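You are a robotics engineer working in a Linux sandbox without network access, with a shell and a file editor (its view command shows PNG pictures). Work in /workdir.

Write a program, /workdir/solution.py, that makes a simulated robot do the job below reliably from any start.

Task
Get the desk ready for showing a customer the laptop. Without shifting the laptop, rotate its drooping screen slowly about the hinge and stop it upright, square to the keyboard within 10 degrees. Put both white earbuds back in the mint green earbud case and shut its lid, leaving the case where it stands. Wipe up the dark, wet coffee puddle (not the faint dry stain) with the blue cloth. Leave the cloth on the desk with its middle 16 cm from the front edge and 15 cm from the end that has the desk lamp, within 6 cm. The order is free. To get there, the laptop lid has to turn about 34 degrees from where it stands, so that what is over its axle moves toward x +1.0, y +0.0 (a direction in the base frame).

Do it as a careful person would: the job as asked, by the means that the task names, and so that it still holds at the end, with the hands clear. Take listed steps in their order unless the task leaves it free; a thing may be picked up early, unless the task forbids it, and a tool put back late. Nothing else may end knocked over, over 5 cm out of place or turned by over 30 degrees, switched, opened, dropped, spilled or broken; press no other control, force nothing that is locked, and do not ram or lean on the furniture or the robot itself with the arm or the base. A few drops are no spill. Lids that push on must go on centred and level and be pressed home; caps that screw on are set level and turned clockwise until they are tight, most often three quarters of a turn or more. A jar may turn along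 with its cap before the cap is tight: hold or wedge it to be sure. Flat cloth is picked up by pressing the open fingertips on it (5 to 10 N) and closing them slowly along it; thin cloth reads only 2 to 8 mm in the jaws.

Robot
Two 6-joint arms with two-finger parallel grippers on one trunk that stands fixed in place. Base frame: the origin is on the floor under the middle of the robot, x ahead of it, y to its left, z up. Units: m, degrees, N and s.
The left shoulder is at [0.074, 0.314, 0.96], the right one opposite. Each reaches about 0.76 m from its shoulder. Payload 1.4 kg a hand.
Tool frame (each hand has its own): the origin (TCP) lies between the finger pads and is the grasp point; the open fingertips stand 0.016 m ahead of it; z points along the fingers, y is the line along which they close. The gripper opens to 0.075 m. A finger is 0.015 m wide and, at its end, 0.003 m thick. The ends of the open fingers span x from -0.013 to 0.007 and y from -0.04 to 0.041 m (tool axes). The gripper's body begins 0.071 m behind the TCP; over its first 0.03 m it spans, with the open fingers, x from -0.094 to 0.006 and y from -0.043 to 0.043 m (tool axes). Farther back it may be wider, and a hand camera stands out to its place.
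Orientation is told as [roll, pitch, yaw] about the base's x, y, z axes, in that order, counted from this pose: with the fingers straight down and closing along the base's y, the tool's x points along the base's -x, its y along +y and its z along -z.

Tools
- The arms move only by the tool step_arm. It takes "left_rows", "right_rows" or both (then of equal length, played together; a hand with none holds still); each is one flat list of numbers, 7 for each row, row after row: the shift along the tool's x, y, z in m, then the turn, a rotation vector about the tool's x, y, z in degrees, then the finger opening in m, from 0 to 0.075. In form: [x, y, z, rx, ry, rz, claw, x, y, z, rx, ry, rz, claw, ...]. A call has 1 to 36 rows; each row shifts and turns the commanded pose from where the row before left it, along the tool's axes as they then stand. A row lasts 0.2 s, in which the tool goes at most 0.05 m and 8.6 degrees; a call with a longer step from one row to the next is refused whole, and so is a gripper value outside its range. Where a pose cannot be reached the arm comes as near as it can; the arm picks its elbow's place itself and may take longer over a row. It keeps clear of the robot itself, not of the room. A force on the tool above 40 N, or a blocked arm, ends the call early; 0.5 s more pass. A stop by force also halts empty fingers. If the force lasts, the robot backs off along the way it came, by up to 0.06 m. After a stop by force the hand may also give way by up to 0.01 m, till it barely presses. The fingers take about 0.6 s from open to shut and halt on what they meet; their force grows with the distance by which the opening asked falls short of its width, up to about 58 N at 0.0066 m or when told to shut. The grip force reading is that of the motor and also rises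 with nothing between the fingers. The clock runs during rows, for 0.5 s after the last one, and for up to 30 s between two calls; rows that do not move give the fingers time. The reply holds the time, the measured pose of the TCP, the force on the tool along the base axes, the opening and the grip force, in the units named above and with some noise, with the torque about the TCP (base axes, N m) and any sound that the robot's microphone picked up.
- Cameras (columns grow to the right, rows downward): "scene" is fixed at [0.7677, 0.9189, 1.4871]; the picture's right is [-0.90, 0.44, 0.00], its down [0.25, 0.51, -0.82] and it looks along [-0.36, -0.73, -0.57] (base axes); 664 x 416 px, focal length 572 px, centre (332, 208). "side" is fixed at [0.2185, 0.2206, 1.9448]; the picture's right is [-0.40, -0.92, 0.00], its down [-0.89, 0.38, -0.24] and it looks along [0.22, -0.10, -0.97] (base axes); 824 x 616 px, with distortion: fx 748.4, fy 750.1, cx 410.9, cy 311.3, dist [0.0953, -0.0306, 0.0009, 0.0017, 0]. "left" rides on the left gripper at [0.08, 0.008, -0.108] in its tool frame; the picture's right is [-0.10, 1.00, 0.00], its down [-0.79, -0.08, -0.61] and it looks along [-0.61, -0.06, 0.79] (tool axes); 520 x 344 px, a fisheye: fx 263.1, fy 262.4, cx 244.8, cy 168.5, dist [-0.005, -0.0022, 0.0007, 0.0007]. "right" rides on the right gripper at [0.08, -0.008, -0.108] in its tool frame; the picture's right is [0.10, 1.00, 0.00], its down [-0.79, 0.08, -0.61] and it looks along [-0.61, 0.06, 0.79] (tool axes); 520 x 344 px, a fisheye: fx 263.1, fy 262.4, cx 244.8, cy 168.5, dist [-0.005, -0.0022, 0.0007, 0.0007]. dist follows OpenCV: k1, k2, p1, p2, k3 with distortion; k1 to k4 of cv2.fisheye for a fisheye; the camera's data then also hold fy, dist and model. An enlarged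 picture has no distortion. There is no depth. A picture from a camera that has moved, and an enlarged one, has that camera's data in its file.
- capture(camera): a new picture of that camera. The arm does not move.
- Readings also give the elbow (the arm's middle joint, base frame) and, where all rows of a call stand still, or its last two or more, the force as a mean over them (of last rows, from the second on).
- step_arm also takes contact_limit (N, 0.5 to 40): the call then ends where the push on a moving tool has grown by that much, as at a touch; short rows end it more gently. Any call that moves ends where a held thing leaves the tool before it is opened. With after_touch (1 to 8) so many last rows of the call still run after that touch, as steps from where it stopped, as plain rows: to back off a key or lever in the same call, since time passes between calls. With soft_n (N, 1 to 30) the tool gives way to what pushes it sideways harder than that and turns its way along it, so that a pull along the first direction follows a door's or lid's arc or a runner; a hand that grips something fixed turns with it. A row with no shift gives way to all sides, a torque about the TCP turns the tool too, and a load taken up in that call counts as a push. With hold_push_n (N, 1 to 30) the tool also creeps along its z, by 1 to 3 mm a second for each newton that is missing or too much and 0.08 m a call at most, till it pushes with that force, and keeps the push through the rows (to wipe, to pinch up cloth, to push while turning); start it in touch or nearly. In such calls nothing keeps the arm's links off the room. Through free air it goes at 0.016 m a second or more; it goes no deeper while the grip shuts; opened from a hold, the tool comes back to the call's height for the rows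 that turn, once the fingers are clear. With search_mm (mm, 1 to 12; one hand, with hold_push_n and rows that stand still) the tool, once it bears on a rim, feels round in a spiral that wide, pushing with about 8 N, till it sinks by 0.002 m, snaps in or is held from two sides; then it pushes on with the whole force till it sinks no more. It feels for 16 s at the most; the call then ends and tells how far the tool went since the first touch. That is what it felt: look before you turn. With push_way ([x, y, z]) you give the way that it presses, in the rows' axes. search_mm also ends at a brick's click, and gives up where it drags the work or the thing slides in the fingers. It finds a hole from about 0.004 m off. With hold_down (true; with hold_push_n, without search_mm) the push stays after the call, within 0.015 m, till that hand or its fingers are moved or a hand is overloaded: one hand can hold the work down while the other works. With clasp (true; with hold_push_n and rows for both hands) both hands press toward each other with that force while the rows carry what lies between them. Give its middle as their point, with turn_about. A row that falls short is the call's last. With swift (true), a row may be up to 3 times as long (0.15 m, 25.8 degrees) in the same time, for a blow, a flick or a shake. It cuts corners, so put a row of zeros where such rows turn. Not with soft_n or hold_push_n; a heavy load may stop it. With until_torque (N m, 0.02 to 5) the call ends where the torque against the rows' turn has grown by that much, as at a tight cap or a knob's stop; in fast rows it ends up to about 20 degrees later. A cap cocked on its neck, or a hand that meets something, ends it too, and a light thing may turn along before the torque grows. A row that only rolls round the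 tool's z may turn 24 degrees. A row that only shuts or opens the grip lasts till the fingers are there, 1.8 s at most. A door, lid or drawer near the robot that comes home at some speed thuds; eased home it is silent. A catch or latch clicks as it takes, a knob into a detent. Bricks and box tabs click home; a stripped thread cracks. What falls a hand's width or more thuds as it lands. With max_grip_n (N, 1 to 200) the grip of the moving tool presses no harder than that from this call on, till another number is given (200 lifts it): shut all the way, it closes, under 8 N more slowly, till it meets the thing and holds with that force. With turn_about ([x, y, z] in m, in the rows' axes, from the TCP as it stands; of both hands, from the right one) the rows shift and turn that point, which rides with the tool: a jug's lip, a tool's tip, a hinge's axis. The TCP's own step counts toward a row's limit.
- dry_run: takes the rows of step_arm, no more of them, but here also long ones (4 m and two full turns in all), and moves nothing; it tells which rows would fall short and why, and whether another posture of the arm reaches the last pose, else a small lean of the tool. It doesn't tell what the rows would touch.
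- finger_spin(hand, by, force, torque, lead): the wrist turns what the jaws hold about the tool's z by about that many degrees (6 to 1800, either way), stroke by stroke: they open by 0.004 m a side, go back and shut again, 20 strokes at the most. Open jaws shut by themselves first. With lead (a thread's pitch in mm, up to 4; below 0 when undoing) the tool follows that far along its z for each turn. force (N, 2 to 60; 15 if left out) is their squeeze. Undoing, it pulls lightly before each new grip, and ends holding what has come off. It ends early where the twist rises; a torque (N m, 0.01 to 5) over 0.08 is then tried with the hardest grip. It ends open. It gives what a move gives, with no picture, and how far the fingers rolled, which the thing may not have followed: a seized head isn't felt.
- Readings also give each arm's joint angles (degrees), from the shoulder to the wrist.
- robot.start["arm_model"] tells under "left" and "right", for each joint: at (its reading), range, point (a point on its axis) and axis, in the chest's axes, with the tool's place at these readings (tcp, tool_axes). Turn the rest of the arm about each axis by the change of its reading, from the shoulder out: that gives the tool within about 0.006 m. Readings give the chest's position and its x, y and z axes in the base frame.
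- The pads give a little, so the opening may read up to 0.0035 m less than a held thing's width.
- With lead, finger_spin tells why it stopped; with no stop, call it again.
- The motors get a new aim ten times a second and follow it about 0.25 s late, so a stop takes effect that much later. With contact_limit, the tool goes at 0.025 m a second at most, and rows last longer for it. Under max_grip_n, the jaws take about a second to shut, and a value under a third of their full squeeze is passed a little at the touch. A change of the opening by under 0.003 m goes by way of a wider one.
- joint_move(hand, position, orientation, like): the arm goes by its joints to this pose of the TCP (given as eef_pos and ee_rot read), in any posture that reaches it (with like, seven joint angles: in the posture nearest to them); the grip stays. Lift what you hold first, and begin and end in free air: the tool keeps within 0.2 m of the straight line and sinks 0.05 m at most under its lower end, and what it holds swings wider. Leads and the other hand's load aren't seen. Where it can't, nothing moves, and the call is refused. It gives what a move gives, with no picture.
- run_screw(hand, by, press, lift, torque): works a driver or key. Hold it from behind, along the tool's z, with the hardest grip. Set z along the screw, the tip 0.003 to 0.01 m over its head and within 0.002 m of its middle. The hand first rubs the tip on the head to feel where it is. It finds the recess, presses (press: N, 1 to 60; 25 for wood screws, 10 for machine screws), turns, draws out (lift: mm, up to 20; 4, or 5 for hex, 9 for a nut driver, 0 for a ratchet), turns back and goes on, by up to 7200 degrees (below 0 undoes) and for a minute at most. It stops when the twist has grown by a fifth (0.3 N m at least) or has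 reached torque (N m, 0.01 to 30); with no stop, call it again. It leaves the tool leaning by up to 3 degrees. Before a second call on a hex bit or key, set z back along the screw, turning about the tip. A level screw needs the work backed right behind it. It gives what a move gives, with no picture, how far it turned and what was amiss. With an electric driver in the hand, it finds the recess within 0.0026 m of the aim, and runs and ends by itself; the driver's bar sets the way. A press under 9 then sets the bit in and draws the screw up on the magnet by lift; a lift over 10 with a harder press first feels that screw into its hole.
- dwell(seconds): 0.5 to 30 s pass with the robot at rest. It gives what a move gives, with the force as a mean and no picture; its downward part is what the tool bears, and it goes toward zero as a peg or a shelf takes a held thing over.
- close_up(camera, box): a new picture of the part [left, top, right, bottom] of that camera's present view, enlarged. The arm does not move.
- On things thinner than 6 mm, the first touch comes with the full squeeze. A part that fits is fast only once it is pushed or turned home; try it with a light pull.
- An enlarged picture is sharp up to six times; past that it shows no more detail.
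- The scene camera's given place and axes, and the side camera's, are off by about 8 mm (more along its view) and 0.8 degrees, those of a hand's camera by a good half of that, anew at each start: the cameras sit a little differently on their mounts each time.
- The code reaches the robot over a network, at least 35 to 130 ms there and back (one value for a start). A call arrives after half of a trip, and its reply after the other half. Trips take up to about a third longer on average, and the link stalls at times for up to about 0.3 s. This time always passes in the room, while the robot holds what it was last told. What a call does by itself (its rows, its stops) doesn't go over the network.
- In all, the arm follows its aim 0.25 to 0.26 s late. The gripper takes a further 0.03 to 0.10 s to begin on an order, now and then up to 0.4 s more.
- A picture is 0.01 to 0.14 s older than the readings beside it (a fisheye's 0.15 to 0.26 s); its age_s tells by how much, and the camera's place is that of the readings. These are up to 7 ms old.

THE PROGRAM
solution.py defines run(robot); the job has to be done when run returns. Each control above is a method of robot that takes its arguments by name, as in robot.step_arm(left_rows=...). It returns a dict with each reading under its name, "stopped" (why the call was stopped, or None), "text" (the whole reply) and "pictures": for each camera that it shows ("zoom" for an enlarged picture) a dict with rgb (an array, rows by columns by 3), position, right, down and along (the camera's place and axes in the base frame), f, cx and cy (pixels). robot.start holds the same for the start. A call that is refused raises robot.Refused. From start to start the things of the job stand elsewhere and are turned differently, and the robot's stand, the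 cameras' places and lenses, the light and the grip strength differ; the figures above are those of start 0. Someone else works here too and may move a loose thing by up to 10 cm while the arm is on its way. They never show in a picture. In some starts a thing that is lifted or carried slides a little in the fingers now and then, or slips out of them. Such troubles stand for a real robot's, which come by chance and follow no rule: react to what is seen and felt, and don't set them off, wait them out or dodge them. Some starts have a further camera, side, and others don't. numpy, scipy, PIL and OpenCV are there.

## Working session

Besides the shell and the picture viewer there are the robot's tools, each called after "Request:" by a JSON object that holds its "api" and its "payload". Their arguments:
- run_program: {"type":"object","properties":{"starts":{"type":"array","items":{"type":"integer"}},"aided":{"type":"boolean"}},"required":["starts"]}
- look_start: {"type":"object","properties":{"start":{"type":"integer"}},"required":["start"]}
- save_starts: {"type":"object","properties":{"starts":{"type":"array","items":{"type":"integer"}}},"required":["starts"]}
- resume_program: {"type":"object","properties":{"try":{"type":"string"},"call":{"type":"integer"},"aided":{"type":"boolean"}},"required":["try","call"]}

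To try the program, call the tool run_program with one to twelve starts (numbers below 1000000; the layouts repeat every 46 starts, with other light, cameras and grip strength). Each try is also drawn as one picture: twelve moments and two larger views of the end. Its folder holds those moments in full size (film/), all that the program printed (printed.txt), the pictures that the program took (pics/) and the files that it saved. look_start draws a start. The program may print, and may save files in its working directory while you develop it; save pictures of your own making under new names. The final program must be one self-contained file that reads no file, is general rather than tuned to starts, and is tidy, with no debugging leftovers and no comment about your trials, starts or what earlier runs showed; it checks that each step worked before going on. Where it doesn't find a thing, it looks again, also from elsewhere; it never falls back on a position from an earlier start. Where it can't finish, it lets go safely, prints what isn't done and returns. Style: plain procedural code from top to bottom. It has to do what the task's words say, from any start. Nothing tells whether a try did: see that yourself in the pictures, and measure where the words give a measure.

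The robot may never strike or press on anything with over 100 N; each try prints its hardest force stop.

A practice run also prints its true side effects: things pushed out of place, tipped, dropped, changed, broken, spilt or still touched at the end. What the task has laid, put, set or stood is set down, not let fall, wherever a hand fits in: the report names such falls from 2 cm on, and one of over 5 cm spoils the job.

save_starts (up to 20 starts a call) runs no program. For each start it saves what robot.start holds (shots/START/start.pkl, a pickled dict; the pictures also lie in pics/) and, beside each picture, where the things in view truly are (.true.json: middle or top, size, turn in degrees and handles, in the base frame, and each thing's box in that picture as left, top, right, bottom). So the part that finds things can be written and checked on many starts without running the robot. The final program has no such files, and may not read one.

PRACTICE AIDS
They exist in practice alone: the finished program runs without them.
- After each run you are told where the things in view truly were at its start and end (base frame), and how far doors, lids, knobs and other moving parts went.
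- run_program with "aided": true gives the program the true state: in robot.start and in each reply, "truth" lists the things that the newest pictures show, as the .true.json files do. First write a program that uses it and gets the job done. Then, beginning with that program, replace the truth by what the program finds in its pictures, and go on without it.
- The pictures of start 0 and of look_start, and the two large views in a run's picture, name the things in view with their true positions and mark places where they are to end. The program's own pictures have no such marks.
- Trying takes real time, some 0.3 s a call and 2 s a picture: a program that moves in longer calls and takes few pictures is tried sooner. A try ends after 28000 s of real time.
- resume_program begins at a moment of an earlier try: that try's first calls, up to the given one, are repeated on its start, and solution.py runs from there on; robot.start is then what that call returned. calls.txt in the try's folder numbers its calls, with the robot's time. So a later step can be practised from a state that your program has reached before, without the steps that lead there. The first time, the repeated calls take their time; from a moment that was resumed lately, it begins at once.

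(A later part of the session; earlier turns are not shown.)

```bash
cd /workdir; cp -r src dev/src_029; cat dev/devlib.py; cat dev/e_m.py; grep -n "rise\|misfit\|share" dev/fake.py; awk 'length>120{print FILENAME":"FNR": "length}' src/*.py
```

```text
# ---------------------------------------------------------------- DEV
import pickle, time
np.set_printoptions(precision=4,suppress=True,linewidth=200)
def truth_of(reply):
    th={'buds':[]}
    for t in reply.get('truth',[]):
        k=t['name']
        if k=='white earbud': th['buds'].append(t)
        elif k=='mint earbud case' and 'top' in t: th['slot']=t
        else: th[k]=t
    return th
def true_world(th):
    w={}
    if 'laptop lid' in th:
        l=th['laptop lid'];w['laptop']=dict(at=np.array(l['pivot']),yaw=np.degrees(np.arctan2(-l['axis'][0],l['axis'][1])),angle=l['now'])
    if 'mint earbud case lid' in th:
        c=th['mint earbud case lid'];yaw=np.degrees(np.arctan2(-c['axis'][0],c['axis'][1]))
        w['case']=dict(at=np.array(c['pivot'])-0.026*heading(yaw),yaw=yaw,angle=c['now'])
    w['buds']=[dict(at=at_height(b['centre'],BUD_Z)-0.008*heading(b['yaw']-90),yaw=b['yaw']-90) for b in th['buds']]
    if 'desk front corner' in th:
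        c=th['desk front corner'];yaw=c['yaw']+90
        w['desk']=dict(at=np.array(c['top'])+turn(2,yaw)@[-0.14,-0.27,0],yaw=yaw)
    return w
def begin(robot):
    now.update(robot.start)
    for h in HANDS: aim[h]=sent[h]=measured(h);jaws[h]=0.075 if now[h+'_gripper_width']>0.07 else now[h+'_gripper_width']
def say(tag,h):
    p,R=measured(h)
    print(f"{tag}: t={now['t']} p={p} e={(p-aim[h][0])*1000} F={now[h+'_contact_force']} w={now[h+'_gripper_width']} gf={now[h+'_grip_force']} stop={now['stopped']}",*[l for l in now['text'].split('\n') if 'sound' in l or 'heard' in l or 'microphone' in l])
def dproj(c,P):
    d=np.asarray(P)-c['position'];X=np.array([d@c['right'],d@c['down'],d@c['along']])
    if c.get('model')=='fisheye':
        r=np.hypot(X[0],X[1]);return c['f']*X[:2]/r*np.arctan2(r,X[2])+[c['cx'],c['cy']]
    return c['f']*X[:2]/X[2]+[c['cx'],c['cy']]
FIX={}
def peek(robot,cam,P,half=0.15):
    if cam in HANDS or cam not in FIX: FIX[cam]=robot.start['pictures'].get(cam) if cam not in HANDS else None
    if FIX[cam] is None: FIX[cam]=robot.capture(camera=cam)['pictures'][cam]
    c=FIX[cam];u,v=dproj(c,P);H,W=c['rgb'].shape[:2]
    hh=min(half*c['f']/np.linalg.norm(P-c['position']),H/2-1);hw=min(hh*W/H,W/2-1) if cam not in HANDS else hh
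    u=np.clip(u,hw,W-hw);v=np.clip(v,hh,H-hh)
    return robot.close_up(camera=cam,box=[int(u-hw),int(v-hh),int(u+hw),int(v+hh)])
def note_cameras(pictures):
    lenses.update(pictures)
    for h in HANDS:
        p,R=measured(h);c=pictures[h]
        camera_in_hand[h]=(R.T@(c['position']-p),R.T@np.column_stack([c[k] for k in('right','down','along')]))
REC=[]
def record(robot):
    """keep every picture with the state at that time"""
    import copy
    class Rec:
        start=robot.start;Refused=robot.Refused
        def __getattr__(s,k):
            f=getattr(robot,k)
            def g(**kw):
                r=f(**kw)
                if r.get('pictures'):
                    REC.append(1);pickle.dump(dict(reply=r,now={k:v for k,v in now.items() if k!='pictures'},kw=kw,world=copy.deepcopy(world),mount=dict(mount),cih=dict(camera_in_hand),aim=dict(aim),tag=TAG[0],holding=dict(holding)),open('rec%03d.pkl'%len(REC),'wb'))
                return r
            return g
    pickle.dump(robot.start,open('start.pkl','wb'))
    return Rec()
TAG=['']

T0=[0]
def trace_calls(*names):
    """log entry and exit of the named functions"""
    for n in names:
        def wrapf(f,n=n):
            def g(*a,**k):
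                old=TAG[0];TAG[0]=n
                try: return f(*a,**k)
                except Trouble as e:
                    if not hasattr(e,'told'): LOG('TROUBLE in',old,n,':',e);e.told=1
                    raise
                finally: TAG[0]=old
            return g
        globals()[n]=wrapf(globals()[n])
def LOG(*a):
    with open('log.txt','a') as f: print('%.0f'%now.get('t',0),'#%d'%len(REC),*a,file=f)
def watch(name,fmt):
    f=globals()[name]
    def g(*a,**k):
        r=f(*a,**k);LOG(name,fmt(r,*a));return r
    globals()[name]=g
def mm(v): return np.round(np.asarray(v)*1e3,1)
def desc(c): return c and ' '.join('%s=%s'%(k[:2],' '.join('%.1f'%x for x in mm(v)) if k=='at' else '%.3g'%v) for k,v in c.items() if not('edges' in c and k in('contrast','likeness')))
def att(R): return 'az %.0f tilt %.0f lean %.0f'%(bearing(-R[:,0]),np.degrees(np.arcsin(-R[2,0])),np.degrees(np.arcsin(R[2,1])))
def instrument(robot):
    trace_calls(*[n for n in 'look_at_laptop turn_screen see_case inspect_case see_bud see_bud_between_fingers pick_bud drop_in_case hand_over loose_buds pack_bud shut_lid search travel send fetch_cloth pinch_cloth drag_cloth wipe lay_cloth'.split() if n in globals()])
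    watch('look_at_laptop',lambda r,*a:desc(r))
    watch('see_case',lambda r,ro,h,*a:'%s %s %s err %s'%(bool(r),h[0],desc(world['case']),mm(measured(h)[0]-aim[h][0])))
    watch('see_bud',lambda r,ro,h,*a:'%s %s %s'%(r,h[0],desc(world['buds'][0])))
    watch('see_bud_between_fingers',lambda r,ro,h,*a:'%s miss %s'%(mm(world['buds'][0]['at']),mm((world['buds'][0]['at']-measured(h)[0])@measured(h)[1]-grip_point(measured(h)[1]))))
    watch('loose_buds',lambda r,*a:r and [desc(b) for b in r])
    watch('look_into_case',lambda r,*a:[(mm((b['at']-world['case']['at'])@turn(2,world['case']['yaw']))[:2].tolist(),round(float(wrap(b['yaw']-world['case']['yaw']))),round(float(b['edges']),2)) for b in r])
    watch('pick_bud',lambda r,ro,h,*a:'%s %s head %s stem %s w %s'%(h,att(aim[h][1]),mm(r[0]),r[1].round(2),now[h+'_gripper_width']))
    watch('drop_in_case',lambda r,ro,h,*a:'%s %s body %s'%(h,att(aim[h][1]),mm(world['packed'][-1][[0,-1],:2]).tolist()))
    watch('settle',lambda r,ro,h,*a:'%s %s %s'%(TAG[0],att(aim[h][1]),mm(measured(h)[0]-aim[h][0])))
    if 'wipe' in globals():
        D=lambda p:mm((p-world['desk']['at'])@turn(2,world['desk']['yaw']))[:2]
        watch('touch_down',lambda r,ro,h,p,R,n:'%s %s want %s err %s F %s'%(TAG[0],h[0],mm(p),mm(measured(h)[0]-p),now[h+'_contact_force']))
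        watch('find_cloth_shift',lambda r,v,c:r is not None and mm(r))
        watch('find_cloth',lambda r,v:r[0] is not None and '%s %s area %.0f share %.2f'%(v['camera'],D(r[0].mean(0)),len(r[0])*.09,r[1]))
        watch('find_puddle',lambda r,v:r is not None and '%s %s area %.0f'%(v['camera'],D(r.mean(0)),len(r)*.04))
        watch('look_for_coffee',lambda r,ro,v:r is not None and '%s %s area %.1f'%(v['camera'],len(r) and D(r.mean(0)),len(r)*.04))
        watch('pinch_cloth',lambda r,ro,h,*a:'%s w %s'%(h,now[h+'_gripper_width']))
    s0=send
    def s1(*a,**k):
        try: s0(*a,**k)
        finally:
            for l in now['text'].split('\n'):
                if 'heard' in l: LOG(l)
    globals()['send']=s1
    return record(robot)
real_run=run
def run(robot):
    if int(robot.start["pictures"]["scene"]["rgb"].sum())%2: del robot.start["pictures"]["side"];LOG('NO SIDE')
    robot=instrument(robot)
    watch('get_ready',lambda r,*a:'%s %s %s'%(desc(world['desk']),mm(mount['left']),mm(mount['right'])))
    watch('lay_cloth',lambda r,ro,h:'%s %s tip %s'%(h,att(aim[h][1]),mm((aim[h][0]+aim[h][1]@TIP-world['desk']['at'])@turn(2,world['desk']['yaw']))[:2]))
    watch('drag_cloth',lambda r,ro,h,st,e:'%s %s %s %d'%(h,att(aim[h][1]),mm(st),e))
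    watch('wipe',lambda r,ro,h,*a:'%s %s'%(h,att(aim[h][1])))
    real_run(robot)
    TAG[0]='end'
    c=fixed_cameras()[0]
    if 'case' in world: close_up(robot,c,world['case']['at'],0.06)
    if 'puddle' in world: close_up(robot,c,world['puddle'].mean(0),0.12)
47:    def plan_way(hand,p,R,opening,room,rise):
48:        w=orig['plan_way'](hand,p,R,opening,room,rise);_,P,A,way=S.trace(hand,w,14);gap=S.clearance(hand,P,A,opening,further=S.other_arm(hand))
src/20_arm.py:15: 121
src/20_arm.py:89: 123
src/30_move.py:16: 122
src/50_find.py:81: 124
src/50_find.py:101: 127
src/50_find.py:145: 129
src/50_find.py:229: 130
src/50_find.py:245: 131
src/50_find.py:283: 124
src/50_find.py:312: 122
src/50_find.py:405: 134
src/60_laptop.py:101: 123
src/70_buds.py:62: 125
src/70_buds.py:93: 122
src/70_buds.py:99: 124
src/70_buds.py:122: 134
src/70_buds.py:209: 129
src/70_buds.py:220: 121
src/70_buds.py:246: 121
src/80_cloth.py:28: 126
src/80_cloth.py:35: 130
src/80_cloth.py:50: 122
src/80_cloth.py:51: 135
src/80_cloth.py:86: 134
src/80_cloth.py:221: 130
src/80_cloth.py:259: 129
```

```bash
cd /workdir; cat dev/fake.py; cat dev/names.py; ls runs/029_start199 | head -20; ls runs/029_start199/pics | tail -5; tail -5 runs/029_start199/calls.txt | cut -c1-200
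```

```text
# kinematic stand-in: exact motion, vision replaced by truth. usage: fake.py [-v] layouts...
from off import *
import copy,time
import os
ERR,ANG=float(os.environ.get("ERR",0.015)),float(os.environ.get("ANG",0))
class Fake:
    class Refused(Exception): pass
    def __init__(s,n):
        s.n=n;s.start=start(n);s.th=truth(n);s.W=S.true_world(s.th);s.t=0;s.pose={};s.w={h:0.075 for h in S.HANDS};s.held={};s.worst=(1,'');s.slack=(99,'');s.ev=[]
        D=s.W['desk'];s.desk=lambda x,y,z=0:D['at']+S.turn(2,D['yaw'])@[x,y,z]
        g=np.arange(-0.075,0.075,0.003);s.cloth=S.level_points(s.desk(.38,.335),D['yaw']+10,g,g,0.758).reshape(-1,3)
        P=S.level_points(s.desk(.105,.53),D['yaw'],np.arange(-.05,.05,.002),np.arange(-.05,.05,.002)).reshape(-1,3)
        s.puddle=P[np.linalg.norm(P-P.mean(0),axis=1)<0.045];s.wet=2
    def step_arm(s,left_rows=None,right_rows=None,**k):
        h='left' if left_rows else 'right';rows=np.array(left_rows or right_rows).reshape(-1,7);p,R=s.pose[h];P=[];Rs=[]
        assert len(rows)<=36
        for r in rows:
            assert np.linalg.norm(r[:3])<=0.05 and np.linalg.norm(r[3:6])<=8.6 and 0<=r[6]<=0.075,r
            p=p+R@r[:3];R=R@S.Rotation.from_rotvec(r[3:6],degrees=True).as_matrix();P.append(p);Rs.append(R)
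        s.pose[h]=(p,R);s.t+=0.2*len(rows)+0.6;s.w[h]=max(rows[-1,6],s.held.get(h,0))
        out=dict(t=s.t,stopped=None,text='');pa,Ra=S.aim[h]
        out[h+'_eef_pos']=pa;out[h+'_ee_rot']=S.Rotation.from_matrix(Ra@S.attitude(0,0)).as_euler('xyz',degrees=True);out[h+'_gripper_width']=s.w[h]
        return out
def run(n,verbose):
    reset();S.holding.clear();S.pressing.clear();F=Fake(n);W=F.W
    S.begin(F);S.note_cameras(F.start['pictures'])
    for h in S.HANDS: F.pose[h]=S.measured(h)
    orig=dict(S.__dict__)
    def ev(*a): F.ev.append(' '.join(str(x) for x in a))
    def follow(robot,hand,points,axes,force=np.zeros(3),**k):
        P,R=np.array(points),np.array(axes);sl=S.solve_joints(hand,P,R)[1].min();tag=sys._getframe(1).f_code.co_name
        f=sys._getframe(1)
        while f.f_code.co_name in('slide','shift','travel','touch_down','g'): f=f.f_back
        tag+='/'+f.f_code.co_name
        if sl<F.slack[0]: F.slack=(sl,tag)
        saved=dict(S.world);S.world.update({k:W[k] for k in('laptop','case','buds')})
        touch={'turn_screen':('screen',),'pick_bud':('desk',0,1),'drop_in_case':('tub',),'shut_lid':('tub','lid')}.get(f.f_code.co_name,('desk',)) if not tag.startswith('travel') else ()
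        g=S.clearance(hand,P,R,F.w[hand],touch,S.other_arm(hand)).min()
        S.world.clear();S.world.update(saved)
        if g<F.worst[0]:
            saved=dict(S.world);S.world.update({k:W[k] for k in('laptop','case','buds')});ob=S.obstacles();ob.update(other=S.other_arm(hand),plate=[S.BASE_PLATE],shoulder=[(S.SHOULDER[hand]-0.01*S.UP,np.eye(3),np.full(3,.045))])
            fi,bo=S.hand_balls(F.w[hand]);li=S.arm_shape(hand,S.solve_joints(hand,P,R)[0])[2]
            who=min((S.gap_to_boxes(pts,rad,b).min(),str(k),nm) for k,b in ob.items() for nm,pts,rad in(('fing',S.placed(fi,P,R),fi[:,3]),('body',S.placed(bo,P,R),bo[:,3]+.004),('link',li,.045)) if not(nm=='fing' and k in touch))
            S.world.clear();S.world.update(saved);F.worst=(g,tag+' %s %s-%s'%(hand[0],*who[1:]))
        orig['follow'](robot,hand,points,axes,force,**k)
    S.follow=follow
    def plan_way(hand,p,R,opening,room,rise):
        w=orig['plan_way'](hand,p,R,opening,room,rise);_,P,A,way=S.trace(hand,w,14);gap=S.clearance(hand,P,A,opening,further=S.other_arm(hand))
        lack=np.minimum(room,np.minimum(gap[0]+.15*way,gap[-1]+.15*(way[-1]-way))-.002)-gap
        if lack.max()>0.002: ev('LACK %.0f gaps %.0f %.0f %.0f'%(1e3*lack.max(),1e3*gap[0],1e3*gap.min(),1e3*gap[-1]),sys._getframe(2).f_code.co_name)
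        return w
    S.plan_way=plan_way
    S.settle=lambda *a,**k:None
    S.capture=lambda r,c:dict(camera=c);S.close_up=lambda r,c,*a:dict(camera=c)
    S.read_picture=lambda c,p:dict(camera=c);S.find_mount=lambda *a:np.zeros(3);S.find_desk=lambda v:copy.deepcopy(W['desk'])
    S.find_laptop=lambda v:copy.deepcopy(W['laptop'])
    def turn_screen(r,a,b):
        S.world['laptop']=W['laptop'];orig['turn_screen'](r,a,b)
    S.turn_screen=turn_screen
    S.find_case=lambda *a,**k:copy.deepcopy(W['case']);S.find_mint=lambda *a:None
    S.find_buds=lambda v:[dict(b,likeness=.9,contrast=.7) for b in copy.deepcopy(W['buds'])]
    F.inside=[]
    S.range_bud=lambda v,b,pl:b['at'];S.see_bud_between_fingers=lambda *a:None
    S.trace_buds=lambda v,near,reach,in_case=False:copy.deepcopy(F.inside) if in_case else [dict(b,edges=1) for b in copy.deepcopy(W['buds']) if S.apart(b['at'],near)<reach] or [dict(at=near,yaw=0,edges=0)]
    S.find_puddle=lambda v:F.puddle;S.find_cloth=lambda v:(F.cloth.copy(),1);S.find_cloth_shift=lambda *a:np.zeros(3)
    S.find_wet=lambda v:F.puddle if F.wet>0 else F.puddle[:0]
    def set_jaws(robot,h,opening,*a,**k):
        p,R=S.aim[h];who=sys._getframe(1).f_code.co_name
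        if opening==0 and who=='pick_bud':
            i=int(np.argmin([S.apart(b['at'],p) for b in W['buds']]));b=W['buds'].pop(i);F.held[h]=0.011;F.bud=(R.T@(b['at']-p),R.T@S.heading(b['yaw']));ev('pick',h[0],S.att(R))
        elif opening==0 and who=='pinch_cloth':
            F.held[h]=0.006;ev('pinch',h[0],S.att(R),'off %.0f'%(1e3*S.apart(p+R@S.TIP,F.cloth.mean(0))))
        elif opening>0.012 and h in F.held:
            if F.held.pop(h)==0.011:
                if who!='drop_in_case': W['buds'].append(dict(at=S.at_height(p+R@F.bud[0],S.BUD_Z),yaw=S.bearing(R@F.bud[1])));ev('RELAY',h[0])
                else: F.inside.append(dict(at=p+R@F.bud[0],yaw=S.bearing(R@F.bud[1]),edges=1));ev('drop',h[0],'swing %.0f'%S.wrap(S.bearing(-R[:,0])-W['case']['yaw']),S.att(R))
            else:
                F.cloth=F.cloth[np.linalg.norm(F.cloth-F.cloth.mean(0),axis=1)<0.06];F.cloth=F.cloth+(p+R@S.TIP+ERR*S.heading(S.bearing(-R[:,0])+ANG)-F.cloth.mean(0))*[1,1,0];ev('lay',h[0],S.att(R),'off %.0f'%(1e3*S.apart(F.cloth.mean(0),F.desk(.16,.15))))
        return orig['set_jaws'](robot,h,opening,*a,**k)
    S.set_jaws=set_jaws
    def shut_lid(r):
        orig['shut_lid'](r);h=min(S.HANDS,key=lambda h:S.apart(S.aim[h][0],W['case']['at']));W['case']['angle']=0;ev('lid',h[0],S.att(S.aim[h][1]))
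    S.shut_lid=shut_lid
    def wipe(r,h,wet,turns):
        orig['wipe'](r,h,wet,turns);F.wet-=1
        if F.wet==0: ev('wipe',h[0],S.att(S.aim[h][1]),'cost %.1f'%S.plan_wipe(h,wet)[0])
    S.wipe=wipe
    def drag(r,h,st,e):
        c,p,R=S.plan_drag(h,st,e);orig['drag_cloth'](r,h,st,e);ev('DRAG',h[0],S.att(R),'off %.0f len %.0f cost %.1f'%(1e3*S.apart(p+R@S.TIP,F.cloth.mean(0)),1e3*np.linalg.norm(st),c));F.cloth=F.cloth+st
    S.drag_cloth=drag
    class Trouble(Exception):
        def __init__(s,m): super().__init__(m);f=sys._getframe(1);ev('TROUBLE',m,[g.f_code.co_name for g in(f,f.f_back,f.f_back.f_back)])
    S.Trouble=Trouble
    t=time.time();S.run(F);S.__dict__.update(orig)
    flags=[e for e in F.ev if e.split()[0].isupper()]
    print(n,'end %.0f'%(1e3*S.apart(F.cloth.mean(0),F.desk(.16,.15))),'t %.0f cpu %.0f gap %.0f %s slack %.1f %s'%(F.t,time.time()-t,F.worst[0]*1e3,F.worst[1],*F.slack),*(['\n   '+e for e in F.ev] if verbose else sorted(set(flags))),flush=True)
if __name__=='__main__':
    a=sys.argv[1:];v='-v' in a
    for n in [int(x) for x in a if x!='-v'] or range(46): run(n,v)
import ast,builtins,sys
t=ast.parse(open('/workdir/solution.py').read())
stored={n.id for n in ast.walk(t) if isinstance(n,ast.Name) and not isinstance(n.ctx,ast.Load)}|{a.arg for a in ast.walk(t) if isinstance(a,ast.arg)}
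stored|={n.name for n in ast.walk(t) if isinstance(n,(ast.FunctionDef,ast.ClassDef,ast.ExceptHandler))}|{(a.asname or a.name).split('.')[0] for a in ast.walk(t) if isinstance(a,ast.alias)}
used={n.id for n in ast.walk(t) if isinstance(n,ast.Name) and isinstance(n.ctx,ast.Load)}
print('undefined:',sorted(used-stored-set(dir(builtins))))
if len(sys.argv)>1: print('unused:',sorted(stored-used-{None,'_','run'},key=str))
calls.txt
film
film.png
log.txt
pics
printed.txt
rec001.pkl
rec002.pkl
rec003.pkl
rec004.pkl
rec005.pkl
rec006.pkl
rec007.pkl
rec008.pkl
rec009.pkl
rec010.pkl
rec011.pkl
rec012.pkl
rec013.pkl
rec014.pkl
247_zoom.png
248_zoom.json
248_zoom.png
249_zoom.json
249_zoom.png
211 445.9 s capture
212 446.1 s capture
213 446.2 s close_up
214 446.4 s close_up
215 446.6 s close_up
```

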